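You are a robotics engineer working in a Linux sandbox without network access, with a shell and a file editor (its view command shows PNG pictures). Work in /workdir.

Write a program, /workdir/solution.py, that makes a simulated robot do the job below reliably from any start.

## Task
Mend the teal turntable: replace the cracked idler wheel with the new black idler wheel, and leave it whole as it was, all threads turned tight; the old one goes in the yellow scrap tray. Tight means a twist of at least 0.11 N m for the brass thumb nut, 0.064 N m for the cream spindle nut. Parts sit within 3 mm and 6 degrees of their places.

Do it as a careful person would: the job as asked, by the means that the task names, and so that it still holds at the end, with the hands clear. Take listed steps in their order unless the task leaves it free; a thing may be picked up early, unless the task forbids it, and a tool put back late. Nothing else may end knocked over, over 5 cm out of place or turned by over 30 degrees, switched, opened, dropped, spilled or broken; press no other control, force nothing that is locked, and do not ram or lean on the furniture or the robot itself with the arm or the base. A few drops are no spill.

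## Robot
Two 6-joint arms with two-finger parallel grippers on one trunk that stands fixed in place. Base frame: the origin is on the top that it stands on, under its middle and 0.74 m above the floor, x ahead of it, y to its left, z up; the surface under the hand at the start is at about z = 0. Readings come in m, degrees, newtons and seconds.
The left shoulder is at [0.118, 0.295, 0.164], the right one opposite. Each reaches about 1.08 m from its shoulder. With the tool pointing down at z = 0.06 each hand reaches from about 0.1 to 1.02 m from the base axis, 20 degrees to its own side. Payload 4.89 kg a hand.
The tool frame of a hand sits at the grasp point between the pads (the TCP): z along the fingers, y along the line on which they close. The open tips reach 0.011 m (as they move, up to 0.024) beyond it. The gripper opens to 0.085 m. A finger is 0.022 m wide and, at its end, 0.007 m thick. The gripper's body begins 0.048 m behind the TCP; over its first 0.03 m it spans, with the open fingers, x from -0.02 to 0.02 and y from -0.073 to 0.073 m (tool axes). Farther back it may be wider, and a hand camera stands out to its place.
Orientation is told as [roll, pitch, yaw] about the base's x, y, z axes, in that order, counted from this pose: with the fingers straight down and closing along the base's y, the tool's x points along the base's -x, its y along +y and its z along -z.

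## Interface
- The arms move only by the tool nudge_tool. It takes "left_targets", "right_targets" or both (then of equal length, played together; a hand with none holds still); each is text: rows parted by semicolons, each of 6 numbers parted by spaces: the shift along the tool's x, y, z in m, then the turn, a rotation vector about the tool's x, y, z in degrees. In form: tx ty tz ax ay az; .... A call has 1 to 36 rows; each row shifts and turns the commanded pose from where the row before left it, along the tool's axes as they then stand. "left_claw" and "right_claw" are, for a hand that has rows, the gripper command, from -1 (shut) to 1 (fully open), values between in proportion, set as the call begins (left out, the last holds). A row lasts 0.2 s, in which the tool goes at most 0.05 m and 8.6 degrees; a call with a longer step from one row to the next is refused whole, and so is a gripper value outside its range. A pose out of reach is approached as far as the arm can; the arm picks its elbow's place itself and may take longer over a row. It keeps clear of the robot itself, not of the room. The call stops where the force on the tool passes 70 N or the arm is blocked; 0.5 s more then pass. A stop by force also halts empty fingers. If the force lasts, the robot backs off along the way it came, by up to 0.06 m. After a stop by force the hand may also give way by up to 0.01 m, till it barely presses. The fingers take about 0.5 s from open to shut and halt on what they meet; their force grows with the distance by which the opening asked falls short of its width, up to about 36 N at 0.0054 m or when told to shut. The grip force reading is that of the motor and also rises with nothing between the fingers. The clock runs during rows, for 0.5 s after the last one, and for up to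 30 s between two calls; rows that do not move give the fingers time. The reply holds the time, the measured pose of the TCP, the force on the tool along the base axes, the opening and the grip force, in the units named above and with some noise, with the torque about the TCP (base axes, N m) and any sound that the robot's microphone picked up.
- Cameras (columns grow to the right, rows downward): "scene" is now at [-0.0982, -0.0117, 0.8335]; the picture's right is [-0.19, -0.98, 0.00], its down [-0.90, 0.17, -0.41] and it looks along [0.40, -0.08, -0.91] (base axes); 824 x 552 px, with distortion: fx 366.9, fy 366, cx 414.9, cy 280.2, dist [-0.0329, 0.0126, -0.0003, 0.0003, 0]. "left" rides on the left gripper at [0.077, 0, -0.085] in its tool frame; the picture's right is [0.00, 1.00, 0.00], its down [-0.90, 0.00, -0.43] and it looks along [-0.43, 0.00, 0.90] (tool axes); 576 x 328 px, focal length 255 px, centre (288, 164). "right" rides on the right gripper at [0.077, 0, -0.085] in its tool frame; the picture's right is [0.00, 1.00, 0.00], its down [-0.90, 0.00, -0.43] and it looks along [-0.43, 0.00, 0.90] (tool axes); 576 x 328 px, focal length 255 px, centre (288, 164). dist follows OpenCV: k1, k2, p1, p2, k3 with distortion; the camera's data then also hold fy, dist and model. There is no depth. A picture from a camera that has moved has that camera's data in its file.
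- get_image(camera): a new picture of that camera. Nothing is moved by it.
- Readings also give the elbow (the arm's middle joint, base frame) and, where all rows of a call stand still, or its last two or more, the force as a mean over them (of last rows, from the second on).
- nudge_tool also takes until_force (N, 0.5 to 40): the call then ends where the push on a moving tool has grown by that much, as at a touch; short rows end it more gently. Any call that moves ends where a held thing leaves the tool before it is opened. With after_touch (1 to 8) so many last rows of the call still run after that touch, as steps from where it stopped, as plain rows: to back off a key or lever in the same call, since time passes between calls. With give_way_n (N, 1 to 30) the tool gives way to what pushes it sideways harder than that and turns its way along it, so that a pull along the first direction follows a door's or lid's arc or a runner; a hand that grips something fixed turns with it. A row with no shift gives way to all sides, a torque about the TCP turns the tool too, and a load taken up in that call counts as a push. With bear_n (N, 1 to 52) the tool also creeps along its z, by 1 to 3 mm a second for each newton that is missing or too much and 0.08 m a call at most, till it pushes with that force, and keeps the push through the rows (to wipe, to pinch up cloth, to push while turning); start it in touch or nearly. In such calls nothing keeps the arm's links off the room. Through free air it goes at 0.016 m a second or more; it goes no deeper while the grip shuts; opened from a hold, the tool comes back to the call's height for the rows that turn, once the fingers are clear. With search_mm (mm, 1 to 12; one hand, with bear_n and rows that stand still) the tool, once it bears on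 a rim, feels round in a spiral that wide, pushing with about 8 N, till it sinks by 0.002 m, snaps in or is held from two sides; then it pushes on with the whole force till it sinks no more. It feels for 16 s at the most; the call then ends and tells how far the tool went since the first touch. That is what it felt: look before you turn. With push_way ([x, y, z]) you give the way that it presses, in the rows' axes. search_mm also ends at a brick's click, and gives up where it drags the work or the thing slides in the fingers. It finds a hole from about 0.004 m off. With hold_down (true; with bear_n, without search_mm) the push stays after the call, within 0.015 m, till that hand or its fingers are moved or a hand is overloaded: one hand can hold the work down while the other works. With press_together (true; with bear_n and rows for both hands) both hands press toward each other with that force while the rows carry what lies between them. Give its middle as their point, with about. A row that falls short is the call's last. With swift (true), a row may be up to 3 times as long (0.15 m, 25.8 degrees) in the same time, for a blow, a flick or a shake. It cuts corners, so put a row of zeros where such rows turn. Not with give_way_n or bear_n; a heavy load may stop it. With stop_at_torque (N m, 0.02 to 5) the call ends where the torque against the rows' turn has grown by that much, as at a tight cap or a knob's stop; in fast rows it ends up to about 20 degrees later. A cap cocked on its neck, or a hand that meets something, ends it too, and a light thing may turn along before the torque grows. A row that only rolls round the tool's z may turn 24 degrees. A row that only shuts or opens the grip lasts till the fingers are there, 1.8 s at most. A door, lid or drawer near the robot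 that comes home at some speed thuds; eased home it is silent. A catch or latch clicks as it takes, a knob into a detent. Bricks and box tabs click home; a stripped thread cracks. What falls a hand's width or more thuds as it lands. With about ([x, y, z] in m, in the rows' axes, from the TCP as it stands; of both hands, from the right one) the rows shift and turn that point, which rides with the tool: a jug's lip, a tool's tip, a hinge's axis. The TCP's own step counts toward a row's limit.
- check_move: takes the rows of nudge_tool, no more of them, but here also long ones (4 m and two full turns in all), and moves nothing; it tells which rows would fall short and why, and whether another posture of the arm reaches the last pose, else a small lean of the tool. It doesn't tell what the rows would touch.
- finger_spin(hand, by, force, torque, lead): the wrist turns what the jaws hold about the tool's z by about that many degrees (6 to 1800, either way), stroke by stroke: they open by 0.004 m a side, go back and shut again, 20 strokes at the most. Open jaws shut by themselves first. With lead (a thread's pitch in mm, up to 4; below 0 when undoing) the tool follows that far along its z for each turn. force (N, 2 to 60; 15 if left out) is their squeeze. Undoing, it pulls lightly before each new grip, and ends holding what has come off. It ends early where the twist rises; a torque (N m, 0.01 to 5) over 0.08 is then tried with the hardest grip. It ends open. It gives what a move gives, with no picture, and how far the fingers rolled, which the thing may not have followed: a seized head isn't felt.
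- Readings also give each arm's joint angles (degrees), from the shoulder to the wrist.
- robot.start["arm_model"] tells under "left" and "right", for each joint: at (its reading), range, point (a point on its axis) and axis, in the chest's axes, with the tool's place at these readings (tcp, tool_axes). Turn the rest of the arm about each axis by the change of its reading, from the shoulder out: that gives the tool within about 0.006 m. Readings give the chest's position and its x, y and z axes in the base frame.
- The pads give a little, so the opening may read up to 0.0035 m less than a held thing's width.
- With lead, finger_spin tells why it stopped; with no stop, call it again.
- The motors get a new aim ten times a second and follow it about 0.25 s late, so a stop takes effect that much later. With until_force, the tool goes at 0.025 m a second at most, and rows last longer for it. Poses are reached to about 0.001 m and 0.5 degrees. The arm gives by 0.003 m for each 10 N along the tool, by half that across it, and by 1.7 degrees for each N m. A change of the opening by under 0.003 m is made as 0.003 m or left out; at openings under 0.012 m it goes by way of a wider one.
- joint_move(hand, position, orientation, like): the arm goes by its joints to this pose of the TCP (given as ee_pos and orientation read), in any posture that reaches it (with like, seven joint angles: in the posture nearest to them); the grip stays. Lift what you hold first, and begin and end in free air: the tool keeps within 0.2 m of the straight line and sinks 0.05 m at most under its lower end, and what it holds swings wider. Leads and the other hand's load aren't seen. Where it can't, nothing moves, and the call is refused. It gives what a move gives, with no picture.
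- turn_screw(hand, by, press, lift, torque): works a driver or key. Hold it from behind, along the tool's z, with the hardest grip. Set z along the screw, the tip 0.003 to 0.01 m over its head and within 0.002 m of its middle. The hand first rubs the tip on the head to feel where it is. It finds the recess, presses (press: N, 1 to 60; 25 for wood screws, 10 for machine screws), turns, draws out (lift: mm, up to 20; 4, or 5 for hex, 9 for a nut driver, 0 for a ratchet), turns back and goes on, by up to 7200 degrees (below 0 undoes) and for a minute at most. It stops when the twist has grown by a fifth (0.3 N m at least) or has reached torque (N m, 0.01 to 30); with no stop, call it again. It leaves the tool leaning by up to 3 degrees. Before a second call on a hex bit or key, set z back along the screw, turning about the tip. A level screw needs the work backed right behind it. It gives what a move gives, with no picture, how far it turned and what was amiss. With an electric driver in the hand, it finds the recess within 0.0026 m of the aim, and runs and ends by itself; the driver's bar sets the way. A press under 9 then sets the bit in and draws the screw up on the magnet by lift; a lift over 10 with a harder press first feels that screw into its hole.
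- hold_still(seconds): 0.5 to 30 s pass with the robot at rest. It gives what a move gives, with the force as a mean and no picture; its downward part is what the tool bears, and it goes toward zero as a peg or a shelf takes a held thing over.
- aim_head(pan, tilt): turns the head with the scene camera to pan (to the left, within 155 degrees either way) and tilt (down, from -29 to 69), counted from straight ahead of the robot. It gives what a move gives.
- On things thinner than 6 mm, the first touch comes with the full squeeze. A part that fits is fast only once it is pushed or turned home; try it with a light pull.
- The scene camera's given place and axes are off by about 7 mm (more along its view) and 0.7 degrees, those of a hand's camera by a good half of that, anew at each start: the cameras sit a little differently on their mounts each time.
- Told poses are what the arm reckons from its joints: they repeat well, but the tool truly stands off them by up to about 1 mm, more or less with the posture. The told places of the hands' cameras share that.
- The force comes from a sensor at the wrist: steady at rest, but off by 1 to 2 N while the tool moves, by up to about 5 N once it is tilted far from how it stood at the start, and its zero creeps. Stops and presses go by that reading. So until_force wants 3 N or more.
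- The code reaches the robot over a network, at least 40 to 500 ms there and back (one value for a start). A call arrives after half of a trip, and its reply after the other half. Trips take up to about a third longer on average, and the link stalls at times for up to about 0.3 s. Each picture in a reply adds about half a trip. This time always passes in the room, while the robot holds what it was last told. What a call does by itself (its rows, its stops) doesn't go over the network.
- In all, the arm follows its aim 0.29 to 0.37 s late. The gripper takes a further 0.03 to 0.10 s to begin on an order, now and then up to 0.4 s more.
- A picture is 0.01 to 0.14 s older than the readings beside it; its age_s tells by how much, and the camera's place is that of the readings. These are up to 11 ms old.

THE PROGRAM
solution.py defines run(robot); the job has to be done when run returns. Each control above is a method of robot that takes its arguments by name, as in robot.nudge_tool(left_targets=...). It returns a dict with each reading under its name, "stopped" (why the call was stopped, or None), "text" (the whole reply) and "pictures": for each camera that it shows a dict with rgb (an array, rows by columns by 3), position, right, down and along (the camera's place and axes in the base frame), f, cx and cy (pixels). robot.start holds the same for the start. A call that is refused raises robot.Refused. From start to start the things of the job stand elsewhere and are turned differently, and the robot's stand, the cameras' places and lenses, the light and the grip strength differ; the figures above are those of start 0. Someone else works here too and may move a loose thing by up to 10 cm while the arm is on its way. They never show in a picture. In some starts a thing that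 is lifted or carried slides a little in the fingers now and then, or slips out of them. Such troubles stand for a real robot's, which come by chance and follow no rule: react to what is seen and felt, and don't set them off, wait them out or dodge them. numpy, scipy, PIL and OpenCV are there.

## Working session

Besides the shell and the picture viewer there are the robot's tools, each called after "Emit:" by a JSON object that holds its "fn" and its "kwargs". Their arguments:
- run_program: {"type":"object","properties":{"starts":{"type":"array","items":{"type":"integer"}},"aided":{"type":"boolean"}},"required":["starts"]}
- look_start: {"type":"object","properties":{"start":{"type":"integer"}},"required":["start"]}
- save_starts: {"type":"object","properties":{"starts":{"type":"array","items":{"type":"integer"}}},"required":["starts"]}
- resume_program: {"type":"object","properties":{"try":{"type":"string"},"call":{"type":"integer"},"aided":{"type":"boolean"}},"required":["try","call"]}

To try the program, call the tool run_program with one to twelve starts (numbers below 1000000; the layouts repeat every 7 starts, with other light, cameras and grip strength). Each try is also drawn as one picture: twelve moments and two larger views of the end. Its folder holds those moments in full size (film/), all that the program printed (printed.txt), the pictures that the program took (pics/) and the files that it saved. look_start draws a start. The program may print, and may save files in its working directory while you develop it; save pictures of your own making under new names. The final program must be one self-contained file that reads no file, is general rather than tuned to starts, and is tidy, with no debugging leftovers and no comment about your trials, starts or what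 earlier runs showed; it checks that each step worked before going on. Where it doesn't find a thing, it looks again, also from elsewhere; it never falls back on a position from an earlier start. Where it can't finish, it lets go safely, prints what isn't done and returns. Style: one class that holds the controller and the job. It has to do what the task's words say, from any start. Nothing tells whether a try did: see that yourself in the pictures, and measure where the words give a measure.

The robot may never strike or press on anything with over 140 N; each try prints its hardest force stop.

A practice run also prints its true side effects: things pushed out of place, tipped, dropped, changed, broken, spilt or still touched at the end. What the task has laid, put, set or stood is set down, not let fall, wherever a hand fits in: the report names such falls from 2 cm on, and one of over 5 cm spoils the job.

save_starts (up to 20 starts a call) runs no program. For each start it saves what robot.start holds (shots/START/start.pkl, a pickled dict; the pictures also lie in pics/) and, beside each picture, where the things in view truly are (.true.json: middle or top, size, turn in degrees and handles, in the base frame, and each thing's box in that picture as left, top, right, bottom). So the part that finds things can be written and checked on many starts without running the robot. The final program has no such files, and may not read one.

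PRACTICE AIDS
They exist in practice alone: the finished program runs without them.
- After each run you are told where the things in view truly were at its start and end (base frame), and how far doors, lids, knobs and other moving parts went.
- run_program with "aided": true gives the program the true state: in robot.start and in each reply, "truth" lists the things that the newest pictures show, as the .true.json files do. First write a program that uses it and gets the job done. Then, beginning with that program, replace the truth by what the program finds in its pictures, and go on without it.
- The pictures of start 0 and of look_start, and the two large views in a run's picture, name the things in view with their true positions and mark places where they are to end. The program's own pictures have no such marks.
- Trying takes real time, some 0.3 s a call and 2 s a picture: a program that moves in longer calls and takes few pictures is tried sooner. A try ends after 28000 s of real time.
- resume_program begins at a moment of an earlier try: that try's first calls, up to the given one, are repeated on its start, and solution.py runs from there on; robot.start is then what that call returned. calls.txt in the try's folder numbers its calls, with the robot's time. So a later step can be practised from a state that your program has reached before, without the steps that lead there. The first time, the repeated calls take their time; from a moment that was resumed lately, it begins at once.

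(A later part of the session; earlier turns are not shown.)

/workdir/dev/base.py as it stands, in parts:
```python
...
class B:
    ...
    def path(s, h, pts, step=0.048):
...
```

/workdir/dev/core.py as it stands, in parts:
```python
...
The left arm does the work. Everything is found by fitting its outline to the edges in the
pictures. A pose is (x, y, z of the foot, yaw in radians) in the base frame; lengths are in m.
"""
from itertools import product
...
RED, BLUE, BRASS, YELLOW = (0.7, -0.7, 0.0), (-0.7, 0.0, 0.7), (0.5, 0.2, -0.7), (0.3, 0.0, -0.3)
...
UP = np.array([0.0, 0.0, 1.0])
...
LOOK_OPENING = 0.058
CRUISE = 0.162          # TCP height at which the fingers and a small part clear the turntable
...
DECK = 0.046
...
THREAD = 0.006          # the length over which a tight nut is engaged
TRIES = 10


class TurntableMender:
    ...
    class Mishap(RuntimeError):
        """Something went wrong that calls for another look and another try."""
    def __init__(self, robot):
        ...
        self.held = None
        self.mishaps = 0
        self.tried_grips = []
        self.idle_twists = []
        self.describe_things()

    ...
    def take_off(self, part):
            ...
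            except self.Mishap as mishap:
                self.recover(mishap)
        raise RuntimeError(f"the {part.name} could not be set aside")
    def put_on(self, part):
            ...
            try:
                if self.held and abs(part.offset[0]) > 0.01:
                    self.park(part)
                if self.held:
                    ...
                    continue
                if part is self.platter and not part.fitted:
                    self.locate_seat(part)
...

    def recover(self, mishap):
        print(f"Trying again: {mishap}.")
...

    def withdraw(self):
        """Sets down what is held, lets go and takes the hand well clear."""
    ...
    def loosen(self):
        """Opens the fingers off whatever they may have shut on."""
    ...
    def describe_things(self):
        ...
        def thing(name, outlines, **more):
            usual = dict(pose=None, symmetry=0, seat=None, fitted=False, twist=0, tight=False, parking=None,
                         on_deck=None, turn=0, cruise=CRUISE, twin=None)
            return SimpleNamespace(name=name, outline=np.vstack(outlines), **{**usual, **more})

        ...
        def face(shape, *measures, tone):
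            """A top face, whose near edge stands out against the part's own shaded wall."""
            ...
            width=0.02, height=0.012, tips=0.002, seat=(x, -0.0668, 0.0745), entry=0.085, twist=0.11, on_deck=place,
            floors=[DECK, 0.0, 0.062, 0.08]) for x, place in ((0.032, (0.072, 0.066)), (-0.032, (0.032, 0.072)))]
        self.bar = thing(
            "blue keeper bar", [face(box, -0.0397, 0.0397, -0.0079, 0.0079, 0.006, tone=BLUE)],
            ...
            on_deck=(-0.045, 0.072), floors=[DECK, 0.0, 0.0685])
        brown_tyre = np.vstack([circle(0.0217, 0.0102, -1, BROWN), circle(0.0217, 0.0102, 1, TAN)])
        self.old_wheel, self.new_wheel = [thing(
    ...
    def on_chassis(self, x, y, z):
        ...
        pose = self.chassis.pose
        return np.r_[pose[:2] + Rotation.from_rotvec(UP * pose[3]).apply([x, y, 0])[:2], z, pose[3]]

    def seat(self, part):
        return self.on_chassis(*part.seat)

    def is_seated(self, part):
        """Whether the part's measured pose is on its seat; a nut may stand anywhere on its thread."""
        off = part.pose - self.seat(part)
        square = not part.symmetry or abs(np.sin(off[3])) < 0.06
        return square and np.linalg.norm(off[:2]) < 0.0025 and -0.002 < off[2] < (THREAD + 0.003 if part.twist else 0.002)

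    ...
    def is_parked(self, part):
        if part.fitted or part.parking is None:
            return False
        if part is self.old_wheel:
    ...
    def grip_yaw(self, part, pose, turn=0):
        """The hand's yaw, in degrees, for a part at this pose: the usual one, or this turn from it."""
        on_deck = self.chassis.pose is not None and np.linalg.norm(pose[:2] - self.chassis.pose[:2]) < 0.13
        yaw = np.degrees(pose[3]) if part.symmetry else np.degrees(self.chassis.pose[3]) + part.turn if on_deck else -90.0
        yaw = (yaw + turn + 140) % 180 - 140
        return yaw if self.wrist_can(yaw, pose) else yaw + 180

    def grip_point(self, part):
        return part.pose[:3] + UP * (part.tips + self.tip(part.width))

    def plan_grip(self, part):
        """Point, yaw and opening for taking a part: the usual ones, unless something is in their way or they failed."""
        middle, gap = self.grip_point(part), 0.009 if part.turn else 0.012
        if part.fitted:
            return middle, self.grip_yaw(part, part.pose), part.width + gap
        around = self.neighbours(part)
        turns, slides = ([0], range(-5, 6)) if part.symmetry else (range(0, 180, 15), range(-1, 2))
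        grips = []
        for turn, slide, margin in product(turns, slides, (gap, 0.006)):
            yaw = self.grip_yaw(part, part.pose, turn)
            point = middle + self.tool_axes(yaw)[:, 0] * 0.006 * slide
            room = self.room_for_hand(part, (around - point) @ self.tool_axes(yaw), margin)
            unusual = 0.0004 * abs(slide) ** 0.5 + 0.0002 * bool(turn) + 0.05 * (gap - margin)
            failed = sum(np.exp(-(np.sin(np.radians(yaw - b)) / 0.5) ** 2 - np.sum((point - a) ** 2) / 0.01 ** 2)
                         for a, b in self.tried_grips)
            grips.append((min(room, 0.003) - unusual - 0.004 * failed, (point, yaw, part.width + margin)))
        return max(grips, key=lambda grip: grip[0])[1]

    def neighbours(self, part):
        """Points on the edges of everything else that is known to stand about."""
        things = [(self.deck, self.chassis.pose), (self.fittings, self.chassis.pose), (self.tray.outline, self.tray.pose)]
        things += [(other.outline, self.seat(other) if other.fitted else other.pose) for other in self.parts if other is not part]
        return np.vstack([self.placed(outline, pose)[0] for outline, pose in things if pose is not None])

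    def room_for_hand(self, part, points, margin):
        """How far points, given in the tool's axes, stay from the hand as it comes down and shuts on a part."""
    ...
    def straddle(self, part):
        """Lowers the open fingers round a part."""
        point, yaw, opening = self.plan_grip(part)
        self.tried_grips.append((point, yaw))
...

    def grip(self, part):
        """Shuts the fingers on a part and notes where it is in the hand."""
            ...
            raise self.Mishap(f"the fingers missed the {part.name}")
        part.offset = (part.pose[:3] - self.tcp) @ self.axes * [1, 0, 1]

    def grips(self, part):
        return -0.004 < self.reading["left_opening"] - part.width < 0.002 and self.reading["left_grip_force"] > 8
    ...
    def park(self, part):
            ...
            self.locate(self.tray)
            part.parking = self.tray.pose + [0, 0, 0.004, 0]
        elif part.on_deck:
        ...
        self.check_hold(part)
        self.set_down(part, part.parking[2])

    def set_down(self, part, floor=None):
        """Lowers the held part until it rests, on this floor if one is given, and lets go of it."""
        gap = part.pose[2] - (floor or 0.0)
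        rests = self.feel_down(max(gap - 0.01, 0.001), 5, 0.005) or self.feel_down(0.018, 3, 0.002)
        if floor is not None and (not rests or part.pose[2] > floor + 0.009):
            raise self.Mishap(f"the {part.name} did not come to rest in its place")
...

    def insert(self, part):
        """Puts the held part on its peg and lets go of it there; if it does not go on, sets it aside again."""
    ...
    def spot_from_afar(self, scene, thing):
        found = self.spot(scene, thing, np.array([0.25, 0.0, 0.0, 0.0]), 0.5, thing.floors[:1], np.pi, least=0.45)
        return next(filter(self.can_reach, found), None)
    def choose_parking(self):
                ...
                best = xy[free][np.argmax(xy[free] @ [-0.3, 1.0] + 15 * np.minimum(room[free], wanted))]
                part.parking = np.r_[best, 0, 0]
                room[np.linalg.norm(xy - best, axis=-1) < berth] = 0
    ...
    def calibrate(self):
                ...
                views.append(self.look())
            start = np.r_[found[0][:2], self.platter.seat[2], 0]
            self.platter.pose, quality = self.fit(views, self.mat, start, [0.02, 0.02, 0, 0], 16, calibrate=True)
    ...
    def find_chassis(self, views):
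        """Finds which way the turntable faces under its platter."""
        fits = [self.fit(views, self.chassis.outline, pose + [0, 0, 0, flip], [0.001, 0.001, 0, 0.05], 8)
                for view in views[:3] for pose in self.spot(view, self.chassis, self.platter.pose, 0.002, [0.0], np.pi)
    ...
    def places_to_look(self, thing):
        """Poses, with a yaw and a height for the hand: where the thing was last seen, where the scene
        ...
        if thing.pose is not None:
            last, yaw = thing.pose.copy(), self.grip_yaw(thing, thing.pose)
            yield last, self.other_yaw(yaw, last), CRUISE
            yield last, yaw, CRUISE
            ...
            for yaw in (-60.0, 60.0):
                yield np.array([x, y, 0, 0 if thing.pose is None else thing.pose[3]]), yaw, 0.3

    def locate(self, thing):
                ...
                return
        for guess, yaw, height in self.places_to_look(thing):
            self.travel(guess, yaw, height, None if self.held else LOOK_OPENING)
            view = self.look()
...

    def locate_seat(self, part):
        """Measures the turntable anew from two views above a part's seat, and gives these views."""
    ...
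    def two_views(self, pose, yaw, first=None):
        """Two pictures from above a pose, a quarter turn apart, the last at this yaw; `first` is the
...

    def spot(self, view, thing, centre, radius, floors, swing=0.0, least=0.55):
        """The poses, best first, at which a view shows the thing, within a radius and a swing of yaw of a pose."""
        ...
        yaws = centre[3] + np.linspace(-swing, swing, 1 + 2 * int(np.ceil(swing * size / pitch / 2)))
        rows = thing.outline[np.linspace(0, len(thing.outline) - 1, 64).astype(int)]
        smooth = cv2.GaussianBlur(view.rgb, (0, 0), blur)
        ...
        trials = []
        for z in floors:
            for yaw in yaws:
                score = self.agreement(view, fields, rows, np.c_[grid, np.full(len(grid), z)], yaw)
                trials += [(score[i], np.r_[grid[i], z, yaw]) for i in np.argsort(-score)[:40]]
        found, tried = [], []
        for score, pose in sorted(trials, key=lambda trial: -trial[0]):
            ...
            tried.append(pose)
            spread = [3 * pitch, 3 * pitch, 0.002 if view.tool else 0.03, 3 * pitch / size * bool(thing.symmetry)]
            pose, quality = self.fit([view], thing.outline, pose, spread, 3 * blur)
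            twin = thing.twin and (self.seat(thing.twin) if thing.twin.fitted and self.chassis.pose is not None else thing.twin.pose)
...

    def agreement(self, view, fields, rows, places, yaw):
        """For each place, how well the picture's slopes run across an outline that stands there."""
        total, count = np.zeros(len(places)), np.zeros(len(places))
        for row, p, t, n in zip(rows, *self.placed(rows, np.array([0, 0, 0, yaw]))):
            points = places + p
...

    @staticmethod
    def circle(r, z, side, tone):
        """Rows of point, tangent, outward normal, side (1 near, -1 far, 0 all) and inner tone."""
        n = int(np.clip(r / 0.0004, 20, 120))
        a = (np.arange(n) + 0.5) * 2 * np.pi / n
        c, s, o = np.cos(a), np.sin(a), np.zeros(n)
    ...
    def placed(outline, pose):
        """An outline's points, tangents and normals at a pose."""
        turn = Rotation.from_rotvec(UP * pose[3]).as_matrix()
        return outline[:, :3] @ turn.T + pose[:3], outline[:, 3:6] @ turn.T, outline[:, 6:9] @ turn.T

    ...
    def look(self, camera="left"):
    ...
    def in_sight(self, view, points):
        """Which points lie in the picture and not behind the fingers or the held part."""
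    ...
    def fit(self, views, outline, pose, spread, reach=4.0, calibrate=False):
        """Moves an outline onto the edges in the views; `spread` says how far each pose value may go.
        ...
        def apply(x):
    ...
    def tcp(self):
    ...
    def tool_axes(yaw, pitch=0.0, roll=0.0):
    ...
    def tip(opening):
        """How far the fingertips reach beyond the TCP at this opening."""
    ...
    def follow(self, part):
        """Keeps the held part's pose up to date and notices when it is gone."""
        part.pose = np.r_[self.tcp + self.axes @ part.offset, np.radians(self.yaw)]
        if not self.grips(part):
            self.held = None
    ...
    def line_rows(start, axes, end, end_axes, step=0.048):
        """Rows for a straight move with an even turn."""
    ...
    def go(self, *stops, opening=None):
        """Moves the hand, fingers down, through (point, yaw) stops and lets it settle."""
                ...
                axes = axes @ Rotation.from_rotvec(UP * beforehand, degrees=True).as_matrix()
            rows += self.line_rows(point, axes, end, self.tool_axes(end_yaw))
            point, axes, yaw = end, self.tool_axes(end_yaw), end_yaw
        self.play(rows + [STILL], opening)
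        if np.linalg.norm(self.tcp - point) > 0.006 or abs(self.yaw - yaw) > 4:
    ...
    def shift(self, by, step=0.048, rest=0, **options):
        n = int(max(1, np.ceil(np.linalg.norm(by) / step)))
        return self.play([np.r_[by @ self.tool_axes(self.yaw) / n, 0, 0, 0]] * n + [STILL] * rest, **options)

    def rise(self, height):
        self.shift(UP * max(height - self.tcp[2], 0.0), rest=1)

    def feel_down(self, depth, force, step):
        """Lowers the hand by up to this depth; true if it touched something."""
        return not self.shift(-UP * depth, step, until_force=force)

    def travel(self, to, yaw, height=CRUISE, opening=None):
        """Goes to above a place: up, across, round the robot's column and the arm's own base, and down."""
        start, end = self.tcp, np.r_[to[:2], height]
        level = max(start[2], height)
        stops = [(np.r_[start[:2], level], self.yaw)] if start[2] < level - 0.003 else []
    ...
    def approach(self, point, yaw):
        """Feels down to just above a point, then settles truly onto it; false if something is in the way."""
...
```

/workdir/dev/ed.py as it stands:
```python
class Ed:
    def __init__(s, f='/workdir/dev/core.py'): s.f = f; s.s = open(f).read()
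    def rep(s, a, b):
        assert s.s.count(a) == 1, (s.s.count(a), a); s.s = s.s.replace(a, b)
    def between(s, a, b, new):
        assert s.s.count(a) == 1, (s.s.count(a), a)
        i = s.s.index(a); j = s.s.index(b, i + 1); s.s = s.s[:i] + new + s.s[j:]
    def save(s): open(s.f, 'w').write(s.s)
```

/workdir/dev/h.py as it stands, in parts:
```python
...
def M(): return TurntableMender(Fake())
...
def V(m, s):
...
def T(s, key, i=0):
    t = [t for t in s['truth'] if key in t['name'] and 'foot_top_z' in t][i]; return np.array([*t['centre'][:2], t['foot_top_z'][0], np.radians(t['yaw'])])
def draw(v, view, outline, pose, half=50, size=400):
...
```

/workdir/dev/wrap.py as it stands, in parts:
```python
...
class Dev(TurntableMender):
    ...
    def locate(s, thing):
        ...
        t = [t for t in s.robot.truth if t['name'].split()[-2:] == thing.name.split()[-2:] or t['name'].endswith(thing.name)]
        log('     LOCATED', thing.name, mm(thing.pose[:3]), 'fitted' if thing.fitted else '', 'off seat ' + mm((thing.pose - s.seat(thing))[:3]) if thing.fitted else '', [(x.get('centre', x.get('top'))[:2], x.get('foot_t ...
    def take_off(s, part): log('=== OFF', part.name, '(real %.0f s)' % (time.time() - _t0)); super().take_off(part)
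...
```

```bash
cd /workdir; sed -i 's/ and 40<uv\[1\]<290/ and 15<uv[1]<313/; s/m.in_sight(v,c\[None\])\[0\]/40<uv[0]<536/; s/back=16/back=12/' dev/crops.py; python3 dev/crops.py; awk '/PRINT DROP/{n++} n==6' runs/021_start57/log.txt | head -24 | cut -c1-200;  awk '/PRINT DROP/{n++} n==3' runs/021_start62/log.txt | grep -v "^[0-9]* t" | head -30 | cut -c1-200
```

```text
021_start56 {'name': 'turntable platter', 'centre': [0.286, 0.268, 0.054], 'yaw': -96.0, 'tilt': 16, 'foot_top_z': [-0.003, 0.111]} [25, 26, 29, 28, 30, 27]
021_start58 {'name': 'turntable platter', 'centre': [0.259, 0.2, 0.056], 'yaw': -95.0, 'tilt': 18, 'foot_top_z': [-0.005, 0.117]} [26, 25, 28, 31]
021_start61 {'name': 'turntable platter', 'centre': [0.267, 0.231, 0.056], 'yaw': -97.0, 'tilt': 18, 'foot_top_z': [-0.006, 0.118]} [29, 30, 27, 26, 25, 28, 33]
021_start57 {'name': 'brass thumb nut', 'centre': [0.196, 0.042, 0.115], 'yaw': 43.0, 'tilt': 3, 'foot_top_z': [0.108, 0.121]} [187]
021_start62 {'name': 'blue keeper bar', 'centre': [0.225, 0.096, 0.054], 'yaw': -75.0, 'tilt': 90, 'foot_top_z': [0.046, 0.062]} [94, 91, 95]
PRINT DROP brass thumb nut [198.0 40.4 136.1]
564 t993 travel<two_views<locate_seat [129.8 75.0 162.0] -0.2 0.1 -1.8 j54 F 0.2 -0.8 -0.5 T -0.02 o23.6 0
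PRINT Trying again: the brass thumb nut slipped out of the fingers.
565 t994 rise<recover<put_on [130.0 74.9 162.0] -0.2 0.2 -1.8 j54 F 0.3 -0.9 -0.6 T -0.03 o23.6 0
566 t996 travel<locate<locate [130.0 74.9 162.0] -0.2 0.2 -1.8 j54 F 0.3 -0.8 -0.6 T -0.02 o57.6 0
567  pic 116 locate<locate<put_on
     spot brass thumb nut 0.012 []
     spot brass thumb nut 0.1377 ['[205.4 38.6 45.7]']
568 t1000 travel<two_views<locate [206.0 38.4 162.7] 0.4 -0.3 -1.9 j48 F -0.6 -0.6 -0.5 T -0.02 o57.6 0
569  pic 117 two_views<locate<locate
570 t1002 travel<two_views<locate [204.7 38.5 161.9] 0.1 0.1 -92.1 j-42 F 0.2 -0.6 -0.7 T -0.02 o57.6 0
571  pic 118 two_views<locate<locate
     fit measure<locate<locate [202.4 35.7 45.1] moved [-2.9 -2.9 -0.6] [-1.8] q0.16 
572 t1004 travel<locate<locate [130.4 75.4 161.9] -0.1 -0.1 -92.0 j-36 F 0.5 -1.2 -1.0 T -0.02 o57.6 0
573  pic 119 locate<locate<put_on
     spot brass thumb nut 0.012 []
     spot brass thumb nut 0.1377 ['[199.9 33.2 45.6]', '[193.3 42.9 61.8]', '[126.2 -14.6 46.3]']
574 t1009 travel<two_views<locate [199.9 32.5 162.4] -0.1 0.1 -2.3 j49 F -0.3 -0.5 -0.6 T -0.01 o57.6 0
575  pic 120 two_views<locate<locate
576 t1011 travel<two_views<locate [200.0 33.5 162.0] -0.1 0.0 -91.8 j-41 F 0.3 -1.1 -0.7 T -0.02 o57.6 0
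577  pic 121 two_views<locate<locate
     fit measure<locate<locate [202.0 35.2 44.6] moved [2.1 2.0 -1.0] [-1.8] q0.18 
578 t1013 travel<two_views<locate [193.0 43.0 161.8] -0.1 0.0 -1.9 j49 F 0.5 -1.5 -0.4 T -0.01 o57.6 0
579  pic 122 two_views<locate<locateTraceback (most recent call last):
  File "/workdir/dev/crops.py", line 19, in <module>
    crops([('021_start56','platter',170),('021_start58','platter',170),('021_start61','platter',170),('021_start57','brass',70),('021_start62','bar',80),('021_start67','bar',80)])
    ~~~~~^^^^^^^^^^^^^^^^^^^^^^^^^^^^^^^^^^^^^^^^^^^^^^^^^^^^^^^^^^^^^^^^^^^^^^^^^^^^^^^^^^^^^^^^^^^^^^^^^^^^^^^^^^^^^^^^^^^^^^^^^^^^^^^^^^^^^^^^^^^^^^^^^^^^^^^^^^^^^^^^^^^^^^^^^^
  File "/workdir/dev/crops.py", line 12, in crops
    best.sort(key=lambda b:b[0]); print(run,{k:v for k,v in best[0][3].items() if k not in('box','size')},[b[1] for b in best])
                                                            ~~~~^^^
IndexError: list index out of range
```

View /workdir/v/a.png

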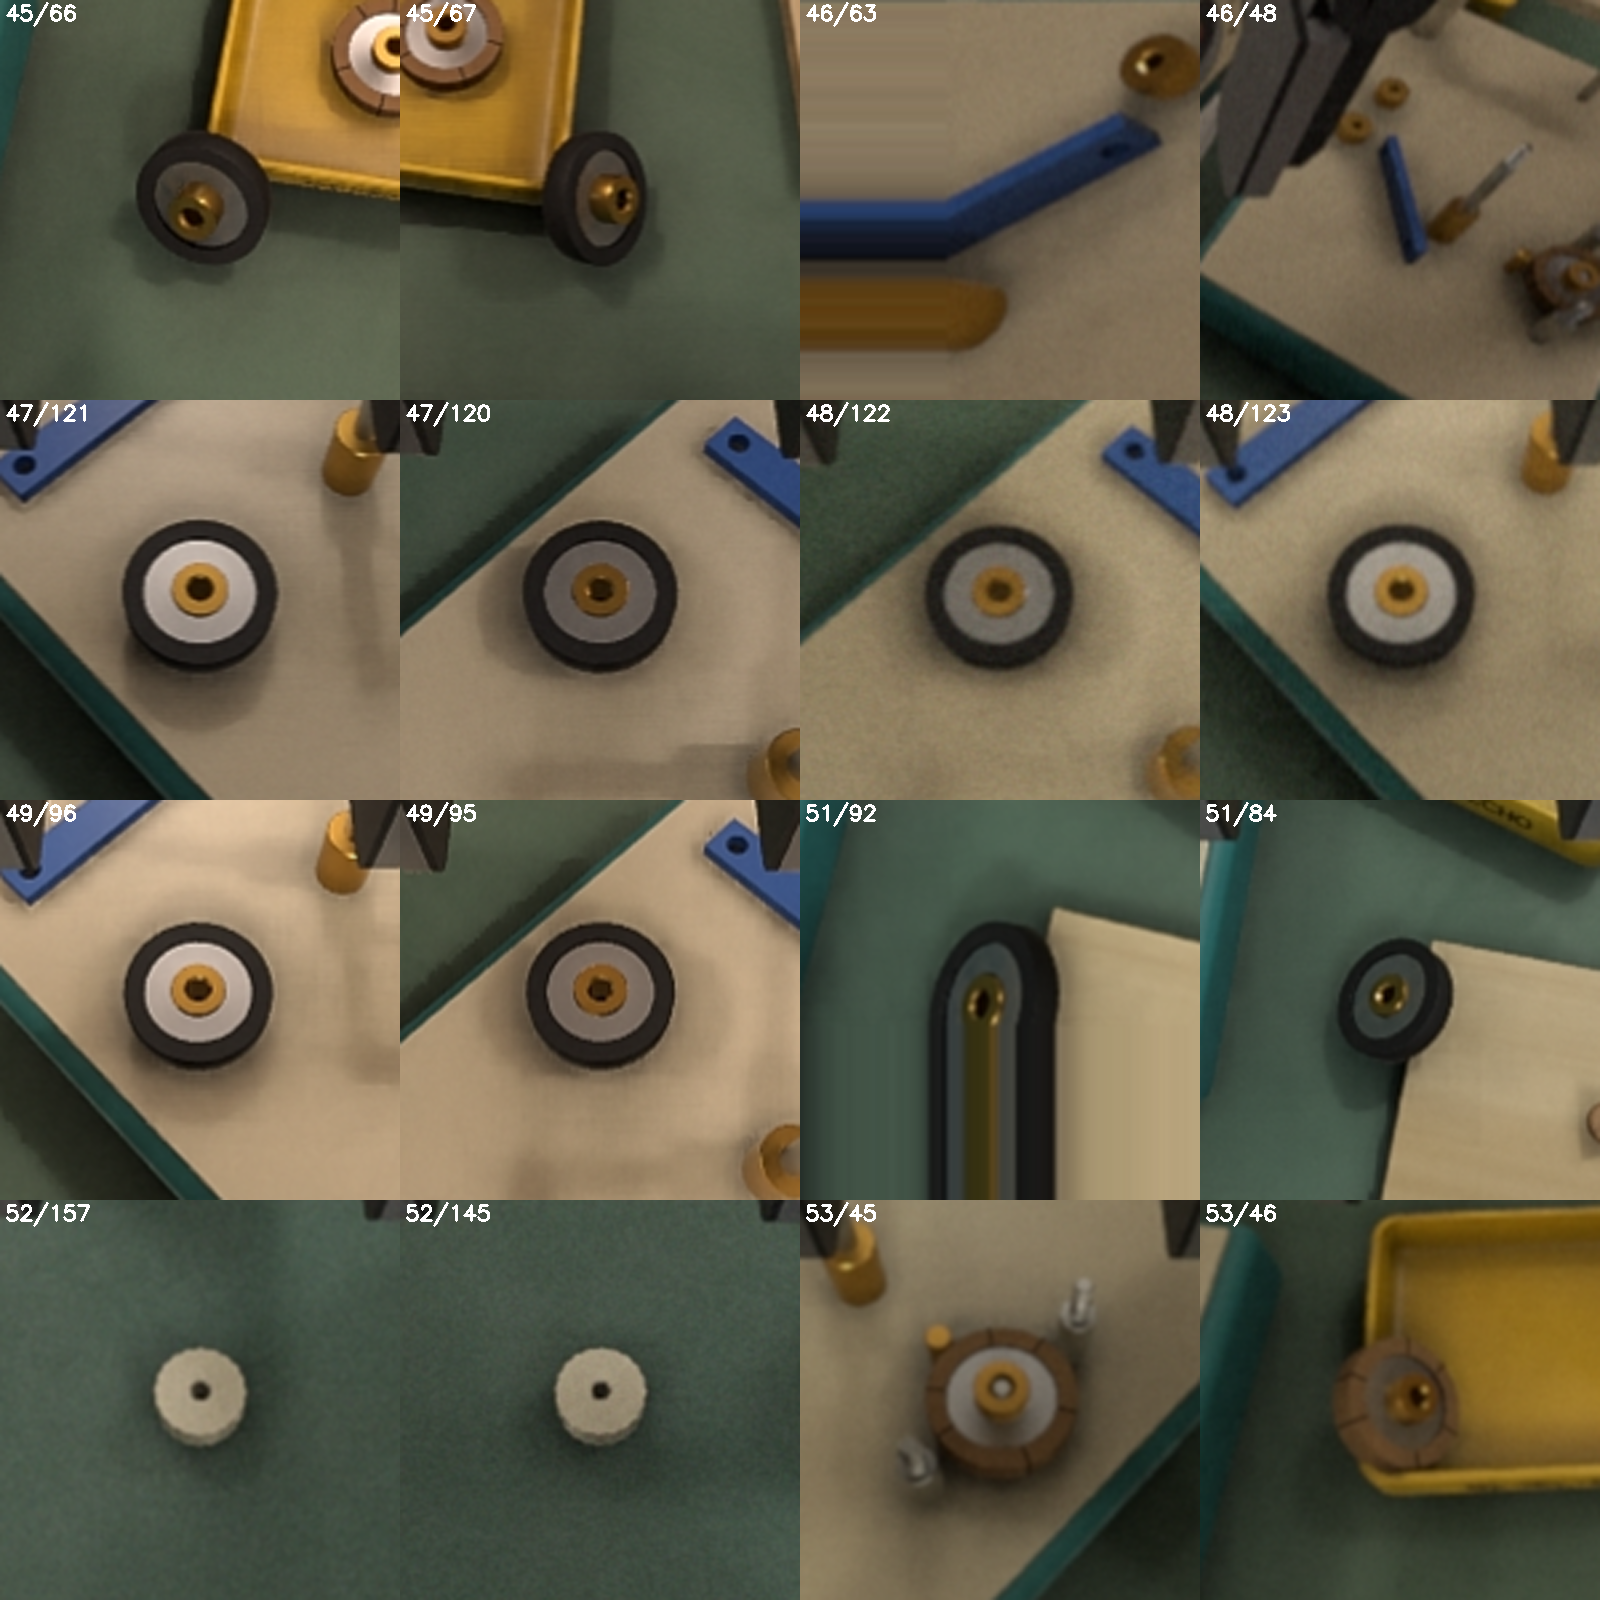

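```bash
cd /workdir/dev; cp core.py core_021.py; cat > /tmp/e.py <<'E'
import sys; sys.path.insert(0,'/workdir/dev')
from ed import Ed
e=Ed()
e.rep('''pictures. A pose is (x, y, z of the foot, yaw in radians) in the base frame; lengths are in m.
''','''pictures. A pose is the foot's x, y, z in the base frame (m), then its yaw and its slant about its
own y (radians); only a part that has fallen has a slant.
''')
e.rep('''TRIES = 10
''','''MOST_LEAN = 0.6         # of the hand, to take a part that lies aslant
TRIES = 12
''')
e.rep('''        self.mishaps = 0
        self.tried_grips = []
''','''        self.lean = 0.0
        self.headroom = CRUISE
        self.mishaps = 0
        self.tried_grips = []
''')
e.rep('''                self.mishaps = 0
                step()''','''                self.mishaps, self.headroom = 0, CRUISE
                step()''')
e.s=e.s.replace('self.recover(mishap)','self.recover(part, mishap)')
e.rep('''                if self.held and abs(part.offset[0]) > 0.01:
''','''                if self.held and part.askew:
''')
e.rep('''if part is self.platter and not part.fitted:''','''if part is self.platter and self.is_parked(part):''')
e.between('''    def recover(self''','''    def withdraw''','''    def recover(self, part, mishap):
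        """Takes the hand up, high enough to pass over the part however it may lie now."""
        print(f"Trying again: {mishap}.")
        self.mishaps += 1
        self.headroom = part.cruise
        try:
            if not self.held:
                self.loosen()
            self.rise(self.headroom)
        except self.Mishap as further:
            print(f"Then {further}.")

''')
e.rep('''on_deck=None, turn=0, cruise=CRUISE, twin=None)''','''on_deck=None, turn=0, cruise=CRUISE, twin=None, on_edge=False, postures=[{}])''')
e.rep('''floors=[DECK, 0.0, 0.062, 0.08])''','''floors=[DECK, 0.0, 0.062, 0.08, 0.109])''')
e.between('''        self.bar = thing(''','''        brown_tyre =''','''        flat, on_edge = [dict(outline=face(box, -0.0397, 0.0397, 0.0001 - width / 2, width / 2 - 0.0001, height, tone=BLUE),
                              width=width, height=height, tips=tips, on_edge=width < height)
                         for width, height, tips in ((0.016, 0.006, 0.0008), (0.006, 0.016, 0.008))]
        self.bar = thing(
            "blue keeper bar", [], **flat, postures=[flat, on_edge], seat=(0, -0.0668, 0.0685), entry=0.085,
            symmetry=np.pi, on_deck=(-0.045, 0.072), floors=[DECK, 0.0, 0.0685])
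''')
e.rep('''            return SimpleNamespace(name=name, outline=np.vstack(outlines), **{**usual, **more})''',
      '''            return SimpleNamespace(name=name, **{**usual, "outline": np.vstack(outlines), **more})''')
e.rep('''"blue keeper bar", [], **flat''','''"blue keeper bar", [flat["outline"]], **flat''')
e.rep('''[:2], z, pose[3]]

    def seat''','''[:2], z, pose[3], 0]

    def seat''')
e.rep('''    def is_seated(self, part):''','''    @staticmethod
    def is_flat(part):
        return not part.on_edge and not part.pose[4]

    def is_seated(self, part):''')
e.rep('''        square = not part.symmetry or abs(np.sin(off[3])) < 0.06
''','''        square = self.is_flat(part) and (not part.symmetry or abs(np.sin(off[3])) < 0.06)
''')
e.rep('''        if part.fitted or part.parking is None:
''','''        if part.fitted or part.parking is None or not self.is_flat(part):
''')
e.between('''        yaw = np.degrees(pose[3]) if part.symmetry else''','''        yaw = (yaw + turn''','''        usual = np.degrees(self.chassis.pose[3]) + part.turn if on_deck else -90.0
        yaw = np.degrees(pose[3]) if part.symmetry or pose[4] else usual
''')
e.between('''    def grip_point(self''','''    def neighbours''','''    def grip_point(self, part):
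        axis = Rotation.from_euler("ZY", [part.pose[3], np.clip(part.pose[4], -MOST_LEAN, MOST_LEAN)]).apply(UP)
        return part.pose[:3] + axis * (part.tips + self.tip(part.width))

    def plan_grip(self, part):
        """Point, yaw, lean and opening to take a part: the usual ones, unless they are blocked or have failed."""
        middle, gap = self.grip_point(part), 0.009 if part.turn else 0.012
        if part.fitted:
            return middle, self.grip_yaw(part, part.pose), 0.0, part.width + gap
        around = self.neighbours(part)
        turns = [0] if part.symmetry or part.pose[4] else range(0, 180, 15)
        slides = range(-5, 6) if part.symmetry else range(-1, 2)
        grips = []
        for turn, slide, margin in product(turns, slides, (gap, 0.006)):
            yaw = self.grip_yaw(part, part.pose, turn)
            lean = np.degrees(np.clip(part.pose[4], -MOST_LEAN, MOST_LEAN) * np.cos(np.radians(yaw) - part.pose[3]))
            axes = self.tool_axes(yaw, lean)
            point = middle + axes[:, 0] * 0.006 * slide
            room = self.room_for_hand(part, (around - point) @ axes, margin)
            unusual = 0.0004 * abs(slide) ** 0.5 + 0.0002 * bool(turn) + 0.05 * (gap - margin)
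            failed = sum(np.exp(-(np.sin(np.radians(yaw - b)) / 0.5) ** 2 - np.sum((point - a) ** 2) / 0.01 ** 2)
                         for a, b in self.tried_grips)
            grips.append((min(room, 0.003) - unusual - 0.004 * failed, (point, yaw, lean, part.width + margin)))
        return max(grips, key=lambda grip: grip[0])[1]

''')
e.between('''        point, yaw, opening = self.plan_grip(part)''','''    def grip(self, part)''','''        point, yaw, lean, opening = self.plan_grip(part)
        self.tried_grips.append((point, yaw))
        self.travel(point, yaw, opening=opening)
        self.lean_hand(lean)
        if self.approach(point + UP * (part.height - part.tips + 0.003), yaw):
            if not self.feel_down(self.tcp[2] - point[2], 5, 0.004) or self.tcp[2] < point[2] + 0.002:
                return
        raise self.Mishap(f"the fingers touched something before they were round the {part.name}")

''')
e.rep('''@ self.axes * [1, 0, 1]
''','''@ self.axes * [1, 0, 1]
        part.askew = not self.is_flat(part) or abs(part.offset[0]) > 0.01
''')
e.rep('''self.tray.pose + [0, 0, 0.004, 0]''','''self.tray.pose + [0, 0, 0.004, 0, 0]''')
e.rep('''        self.set_down(part, part.parking[2])
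''','''        self.set_down(part, part.parking[2])
        if part.on_edge:
            self.tip_over(part)
''')
e.rep('''part.pose[2] > floor + 0.009):''','''part.pose[2] > floor + 0.009 + 0.003 * self.mishaps):''')
e.rep('''    def insert(self, part):''','''    def tip_over(self, part):
        """Lays flat a part that stands on its edge, by drawing its top toward the middle of the deck."""
        self.straddle(part)
        across = self.axes[:, 1] * [1, 1, 0]
        self.shift(across * 0.025 * np.sign((self.chassis.pose - part.pose)[:3] @ across), 0.003, until_force=5)

    def insert(self, part):''')
e.rep('''np.array([0.25, 0.0, 0.0, 0.0])''','''np.array([0.25, 0, 0, 0, 0])''')
e.rep('''np.r_[best, 0, 0]''','''np.r_[best, 0, 0, 0]''')
e.rep('''self.platter.seat[2], 0]''','''self.platter.seat[2], 0, 0]''')
e.rep('''pose + [0, 0, 0, flip]''','''pose + [0, 0, 0, flip, 0]''')
e.rep('''            last, yaw = thing.pose.copy(), self.grip_yaw(thing, thing.pose)
''','''            last, yaw = np.r_[thing.pose[:4], 0], self.grip_yaw(thing, thing.pose)
''')
e.rep('''else thing.pose[3]]), yaw, 0.3''','''else thing.pose[3], 0]), yaw, 0.3''')
e.between('''        for guess, yaw, height in self.places_to_look(thing):
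            self.travel(guess, yaw, height, None''','''    def locate_seat''','''        for number, (guess, yaw, height) in enumerate(self.places_to_look(thing)):
            self.travel(guess, yaw, height, None if self.held else LOOK_OPENING)
            view = self.look()
            fallen = number > 0 and self.mishaps > 0 and thing.seat is not None
            for pose in filter(self.can_reach, self.sightings(view, thing, guess, 0.85 * height, fallen)):
                if self.measure(thing, self.two_views(pose, self.grip_yaw(thing, pose), view), pose):
                    thing.fitted = thing.seat is not None and self.is_seated(thing)
                    return
        raise RuntimeError(f"the {thing.name} was not found")

    def sightings(self, view, thing, guess, radius, fallen):
        """Poses at which a view shows a thing: as expected, elsewhere and, if it may have fallen, aslant or on edge."""
        vars(thing).update(thing.postures[0])
        yield from self.spot(view, thing, guess, 0.012, [guess[2]], 0.1)[:2]
        yield from self.spot(view, thing, guess, radius, thing.floors, 0.6 if thing is self.chassis else np.pi)[:2]
        if fallen:
            for posture in thing.postures[::-1]:
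                vars(thing).update(posture)
                slants = [0] if thing.on_edge else [0.3, 0.55, 0.8]
                yield from self.spot(view, thing, guess, radius, [0.0, DECK], np.pi, slants=slants)[:2]

    def measure(self, thing, views, guess):
        """Fits a thing's pose to the views; false if they do not show it there."""
        spread = np.array([0.004, 0.004, 0.004, 0.1 if thing.symmetry else 0.3 * bool(guess[4]), 0.15 * bool(guess[4])])
        along = np.array([np.cos(guess[3]), np.sin(guess[3]), 0, 0, 0])
        starts = [guess + along * 0.007 * k for k in ((0, -1, 1, -2, 2, -3, 3) if thing is self.bar else [0])]
        pose, quality = max((self.fit(views, thing.outline, start, spread, 8) for start in starts), key=lambda fit: fit[1])
        if quality < 0.6:
            return False
        floor = min(thing.floors, key=lambda z: abs(z - pose[2]))
        resting, as_resting = self.fit(views, thing.outline, np.r_[pose[:2], floor, pose[3], 0], spread * [1, 1, 0, 1, 0], 2.5)
        thing.pose = resting if abs(floor - pose[2]) < 0.002 and as_resting > quality - 0.12 else pose
        return True

''')
e.between('''    def spot(self, view''','''        rows = thing.outline[np.linspace''','''    def spot(self, view, thing, centre, radius, floors, swing=0.0, least=0.55, slants=(0,)):
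        """The poses, best first, at which a view shows the thing, within a radius and a swing of yaw of a pose."""
        size = np.linalg.norm(thing.outline[:, :2], axis=1).max()
        scale = view.f[0] / np.linalg.norm(view.pos - np.r_[centre[:2], floors[0] + thing.height])
        blur = np.clip(size * scale / 16, 1.0, 5.0)
        cell = 1.4 * blur / scale
        line = np.arange(-np.ceil(radius / cell), np.ceil(radius / cell) + 1) * cell
        grid = np.stack(np.meshgrid(line, line), -1).reshape(-1, 2)
        grid = grid[np.linalg.norm(grid, axis=1) < radius + cell] + centre[:2]
''')
e.between('''        for z in floors:
            for yaw in yaws:''','''        found, tried''','''        for floor, slant in product(floors, slants):
            z, sweep = floor + size * np.sin(slant), swing if slant else min(swing, thing.symmetry / 2)
            steps = int(np.ceil(sweep * size * (1 if thing.symmetry else slant) / cell / 2))
            for yaw in centre[3] + np.linspace(-sweep, sweep, 1 + 2 * steps):
                score = self.agreement(view, fields, rows, np.c_[grid, np.full(len(grid), z)], yaw, slant)
                trials += [(score[i], np.r_[grid[i], z, yaw, slant]) for i in np.argsort(-score)[:40]]
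''')
e.rep('''            spread = [3 * pitch, 3 * pitch, 0.002 if view.tool else 0.03, 3 * pitch / size * bool(thing.symmetry)]
''','''            spread = [3 * cell, 3 * cell, 0.03 if view.tool is None else 0.002 + 0.15 * size * bool(pose[4]),
                      3 * cell / size * bool(thing.symmetry or pose[4]), 0.15 * bool(pose[4])]
''')
e.rep('''rows, places, yaw):''','''rows, places, yaw, slant):''')
e.rep('''np.array([0, 0, 0, yaw])''','''np.array([0, 0, 0, yaw, slant])''')
e.rep('''        turn = Rotation.from_rotvec(UP * pose[3]).as_matrix()
''','''        turn = Rotation.from_euler("ZY", pose[3:]).as_matrix()
''')
e.rep('''np.radians(self.yaw)]
''','''np.radians(self.yaw), 0]
''')
e.rep('''            rows += self.line_rows(point, axes, end, self.tool_axes(end_yaw))
            point, axes, yaw = end, self.tool_axes(end_yaw), end_yaw
''','''            end_axes = self.tool_axes(end_yaw, self.lean)
            rows += self.line_rows(point, axes, end, end_axes)
            point, axes, yaw = end, end_axes, end_yaw
''')
e.rep('''by @ self.tool_axes(self.yaw) / n''','''by @ self.tool_axes(self.yaw, self.lean) / n''')
e.rep('''    def rise(self, height):
        self.shift(UP * max(height - self.tcp[2], 0.0), rest=1)
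''','''    def rise(self, height):
        self.shift(UP * max(height - self.tcp[2], 0.0), rest=1)
        self.lean_hand(0.0)

    def lean_hand(self, degrees):
        """Tips the hand about the line on which the fingers close; it keeps that lean till it rises again."""
        if degrees != self.lean:
            self.lean = degrees
            self.go((self.tcp, self.yaw))
''')
e.rep('''        start, end = self.tcp, np.r_[to[:2], height]
''','''        height = max(height, self.headroom)
        start, end = self.tcp, np.r_[to[:2], height]
''')
e.save()
w=Ed('/workdir/dev/wrap.py')
w.rep("mm(thing.pose[:3]), 'fitted'","mm(thing.pose[:3]), 'slant %.0f' % np.degrees(thing.pose[4]) if thing.pose[4] else '', 'EDGE' if thing.on_edge else '', 'fitted'")
w.save()
h=Ed('/workdir/dev/h.py'); h.rep("np.radians(t['yaw'])])","np.radians(t['yaw']), 0])"); h.save()
E
python3 /tmp/e.py; grep -n "np.r_\[.*, 0\]\|pose + \[" core.py
cat > t_fallen.py <<'E'
import sys; sys.path.insert(0,'/workdir/dev')
from h import *
from multiprocessing import Pool
def job(c):
    run,key,idx=c; S=load(run); m=M(); m.mishaps=1; out=[]
    th={'platter':m.platter,'bar':m.bar,'black idler':m.new_wheel,'cracked':m.old_wheel,'brass':m.thumb_nuts[0],'cream':m.spindle_nut}[key]
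    for p in m.parts: p.fitted=False
    if idx is None: idx=range(len(S)-14,len(S))
    tr=[max([t for t in S[i]['truth'] if key in t['name'] and 'foot_top_z' in t],key=lambda t:t['centre'][2]) for i in idx if any(key in t['name'] and 'foot_top_z' in t for t in S[i]['truth'])][-1]
    c=np.array(tr['centre']); out.append('%s %s truth %s tilt %s yaw %s'%(run,key,c,tr['tilt'],tr['yaw']))
    vs={i:V(m,S[i]) for i in idx if S[i]['cam']=='left' and not S[i]['held']}
    vis=[i for i,v in vs.items() if m.in_sight(v,c[None])[0]]
    vis.sort(key=lambda i:np.linalg.norm(vs[i].tool[0]-c))
    for i in vis[:3]:
        v=vs[i]; g=np.r_[v.tool[0][:2],0.13,0,0]; t=time.time(); res='none'
        if np.linalg.norm(g[:2]-c[:2])>0.85*v.tool[0][2]: continue
        other=[j for j in vis if j!=i and np.linalg.norm(vs[j].pos-v.pos)>0.05][:1]; n=0
        for pose in m.sightings(v,th,g,0.85*v.tool[0][2],True):
            n+=1
            views=[v]+[vs[j] for j in other]
            if m.measure(th,views,pose):
                p=th.pose; cen=p[:3]+Rotation.from_euler('ZY',p[3:]).apply(UP)*th.height/2
                res='err %s yaw %.0f slant %.0f edge %s q%.2f'%(np.round((cen-c)*1e3,1),np.degrees(p[3]),np.degrees(p[4]),th.on_edge,m.fit(views,th.outline,p,[1e-4]*3,1.5)[1]); break
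        out.append('   pic %d+%s z%.2f cand %d %s  %.0fs'%(i,other,v.tool[0][2],n,res,time.time()-t))
    return '\n'.join(out)
cases=[('021_start%d'%s,'platter',range(len(load('021_start%d'%s))-12,len(load('021_start%d'%s)))) for s in (56,58,60,61,63)]+[('021_start62','bar',None),('020_start46','bar',range(46,66)),('021_start66','bar',range(71,74)),('020_start45','black idler',range(60,76)),('020_start53','cracked',range(46,58)),('021_start57','brass',range(116,140))]
cases=[(r,k,[i for i in idx if i<len(load(r))] if idx else None) for r,k,idx in cases]
if __name__=='__main__':
    with Pool(4) as p:
        for r in p.imap(job,cases): print(r,flush=True)
E
nproc; OMP_NUM_THREADS=1 timeout 560 python3 t_fallen.py
```

```text
226:        return np.r_[pose[:2] + Rotation.from_rotvec(UP * pose[3]).apply([x, y, 0])[:2], z, pose[3], 0]
371:            part.parking = self.tray.pose + [0, 0, 0.004, 0, 0]
509:                part.parking = np.r_[best, 0, 0, 0]
540:                self.go((np.r_[found[0][:2], 0] + off, yaw))
542:            start = np.r_[found[0][:2], self.platter.seat[2], 0, 0]
551:        fits = [self.fit(views, self.chassis.outline, pose + [0, 0, 0, flip, 0], [0.001, 0.001, 0, 0.05], 8)
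562:            last, yaw = np.r_[thing.pose[:4], 0], self.grip_yaw(thing, thing.pose)
613:        resting, as_resting = self.fit(views, thing.outline, np.r_[pose[:2], floor, pose[3], 0], spread * [1, 1, 0, 1, 0], 2.5)
907:        part.pose = np.r_[self.tcp + self.axes @ part.offset, np.radians(self.yaw), 0]
944:        return self.play([np.r_[by @ self.tool_axes(self.yaw, self.lean) / n, 0, 0, 0]] * n + [STILL] * rest, **options)
992:            stops.append((np.r_[base, 0] + Rotation.from_rotvec(UP * yaw, degrees=True).apply([0.45, 0.127, 0.45]),
2
021_start56 platter truth [0.286 0.268 0.054] tilt 16 yaw -96.0
   pic 25+[26] z0.16 cand 1 err [-0.6 -0.9  0.2] yaw 76 slant 17 edge False q0.99  19s
   pic 26+[25] z0.16 cand 1 err [-0.6 -0.9  0.2] yaw 76 slant 17 edge False q0.99  18s
   pic 28+[25] z0.30 cand 1 err [-0.4 -1.2 -0. ] yaw 76 slant 16 edge False q0.98  24s
021_start58 platter truth [0.259 0.2   0.056] tilt 18 yaw -95.0
   pic 26+[24] z0.30 cand 1 err [-0.2  0.1  0.5] yaw 74 slant 18 edge False q0.73  24s
   pic 24+[26] z0.30 cand 1 err [-0.2  0.1  0.5] yaw 74 slant 18 edge False q0.73  25s
   pic 25+[26] z0.30 cand 1 err [-0.3 -0.1  0.1] yaw 74 slant 18 edge False q0.73  23s
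021_start60 platter truth [0.271 0.247 0.053] tilt 16 yaw -88.0
   pic 26+[27] z0.30 cand 1 err [-0.3  0.2 -0. ] yaw 79 slant 16 edge False q0.98  24s
   pic 27+[26] z0.30 cand 1 err [-0.3  0.2 -0. ] yaw 79 slant 16 edge False q0.98  25s
   pic 25+[26] z0.30 cand 1 err [-0.2  0.3  0.4] yaw 78 slant 15 edge False q0.94  22s
021_start61 platter truth [0.267 0.231 0.056] tilt 18 yaw -97.0
   pic 30+[29] z0.16 cand 1 err [ 1.4  0.1 -0.4] yaw 67 slant 17 edge False q0.99  17s
   pic 29+[30] z0.16 cand 1 err [ 1.4  0.1 -0.4] yaw 67 slant 17 edge False q0.99  18s
   pic 26+[30] z0.30 cand 1 err [ 1.5  0.1 -0.6] yaw 67 slant 18 edge False q0.96  25s
021_start63 platter truth [0.287 0.27  0.054] tilt 16 yaw -94.0
   pic 27+[26] z0.30 cand 1 err [ 0.4  0.3 -0.8] yaw 77 slant 16 edge False q0.99  22s
   pic 26+[27] z0.30 cand 1 err [ 0.4  0.3 -0.8] yaw 77 slant 16 edge False q0.99  24s
   pic 25+[27] z0.30 cand 1 err [ 0.   0.4 -0. ] yaw 81 slant 15 edge False q0.74  23s
021_start62 bar truth [0.225 0.096 0.054] tilt 90 yaw -75.0
020_start46 bar truth [0.229 0.071 0.054] tilt 90 yaw -60.0
   pic 46+[63] z0.30 cand 1 err [-0.7 -0.7  0. ] yaw -60 slant 0 edge True q0.98  62s
   pic 47+[63] z0.30 cand 1 err [-5.6 -2.7  4.8] yaw -60 slant 0 edge False q0.68  26s
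021_start66 bar truth [0.263 0.152 0.049] tilt 0 yaw -53.0
   pic 72+[73] z0.16 cand 1 err [0.8 0.6 0. ] yaw -53 slant 0 edge False q1.00  13s
   pic 73+[72] z0.16 cand 1 err [0.8 0.6 0. ] yaw -53 slant 0 edge False q1.00  12s
020_start45 black idler truth [ 0.202 -0.146  0.021] tilt 45 yaw 73.0
   pic 62+[74] z0.16 cand 1 err [ 53.3 -65.9  -9. ] yaw 0 slant 0 edge False q0.97  3s
   pic 74+[62] z0.16 cand 1 err [ 53.3 -65.9  -9. ] yaw 0 slant 0 edge False q0.97  3s
   pic 75+[74] z0.16 cand 1 err [ 53.4 -66.   -9.3] yaw 0 slant 0 edge False q0.99  3s
020_start53 cracked truth [ 0.23  -0.175  0.025] tilt 45 yaw -40.0
   pic 47+[46] z0.16 cand 1 err [-0.9 -1.1 -0.4] yaw -89 slant 45 edge False q0.66  71s
   pic 46+[47] z0.16 cand 1 err [-0.9 -1.1 -0.4] yaw -89 slant 45 edge False q0.66  33s
   pic 48+[47] z0.25 cand 2 err [-0.9 -1.  -0.2] yaw -89 slant 45 edge False q0.68  87s
021_start57 brass truth [0.196 0.042 0.115] tilt 3 yaw 43.0
   pic 123+[122] z0.16 cand 4 none  78s
   pic 122+[123] z0.16 cand 1 err [-68.5 -30.2 -34.9] yaw 0 slant 0 edge False q1.00  5s
   pic 128+[123] z0.16 cand 1 err [-68.1 -29.9 -34.3] yaw 0 slant 0 edge False q1.00  5s
```

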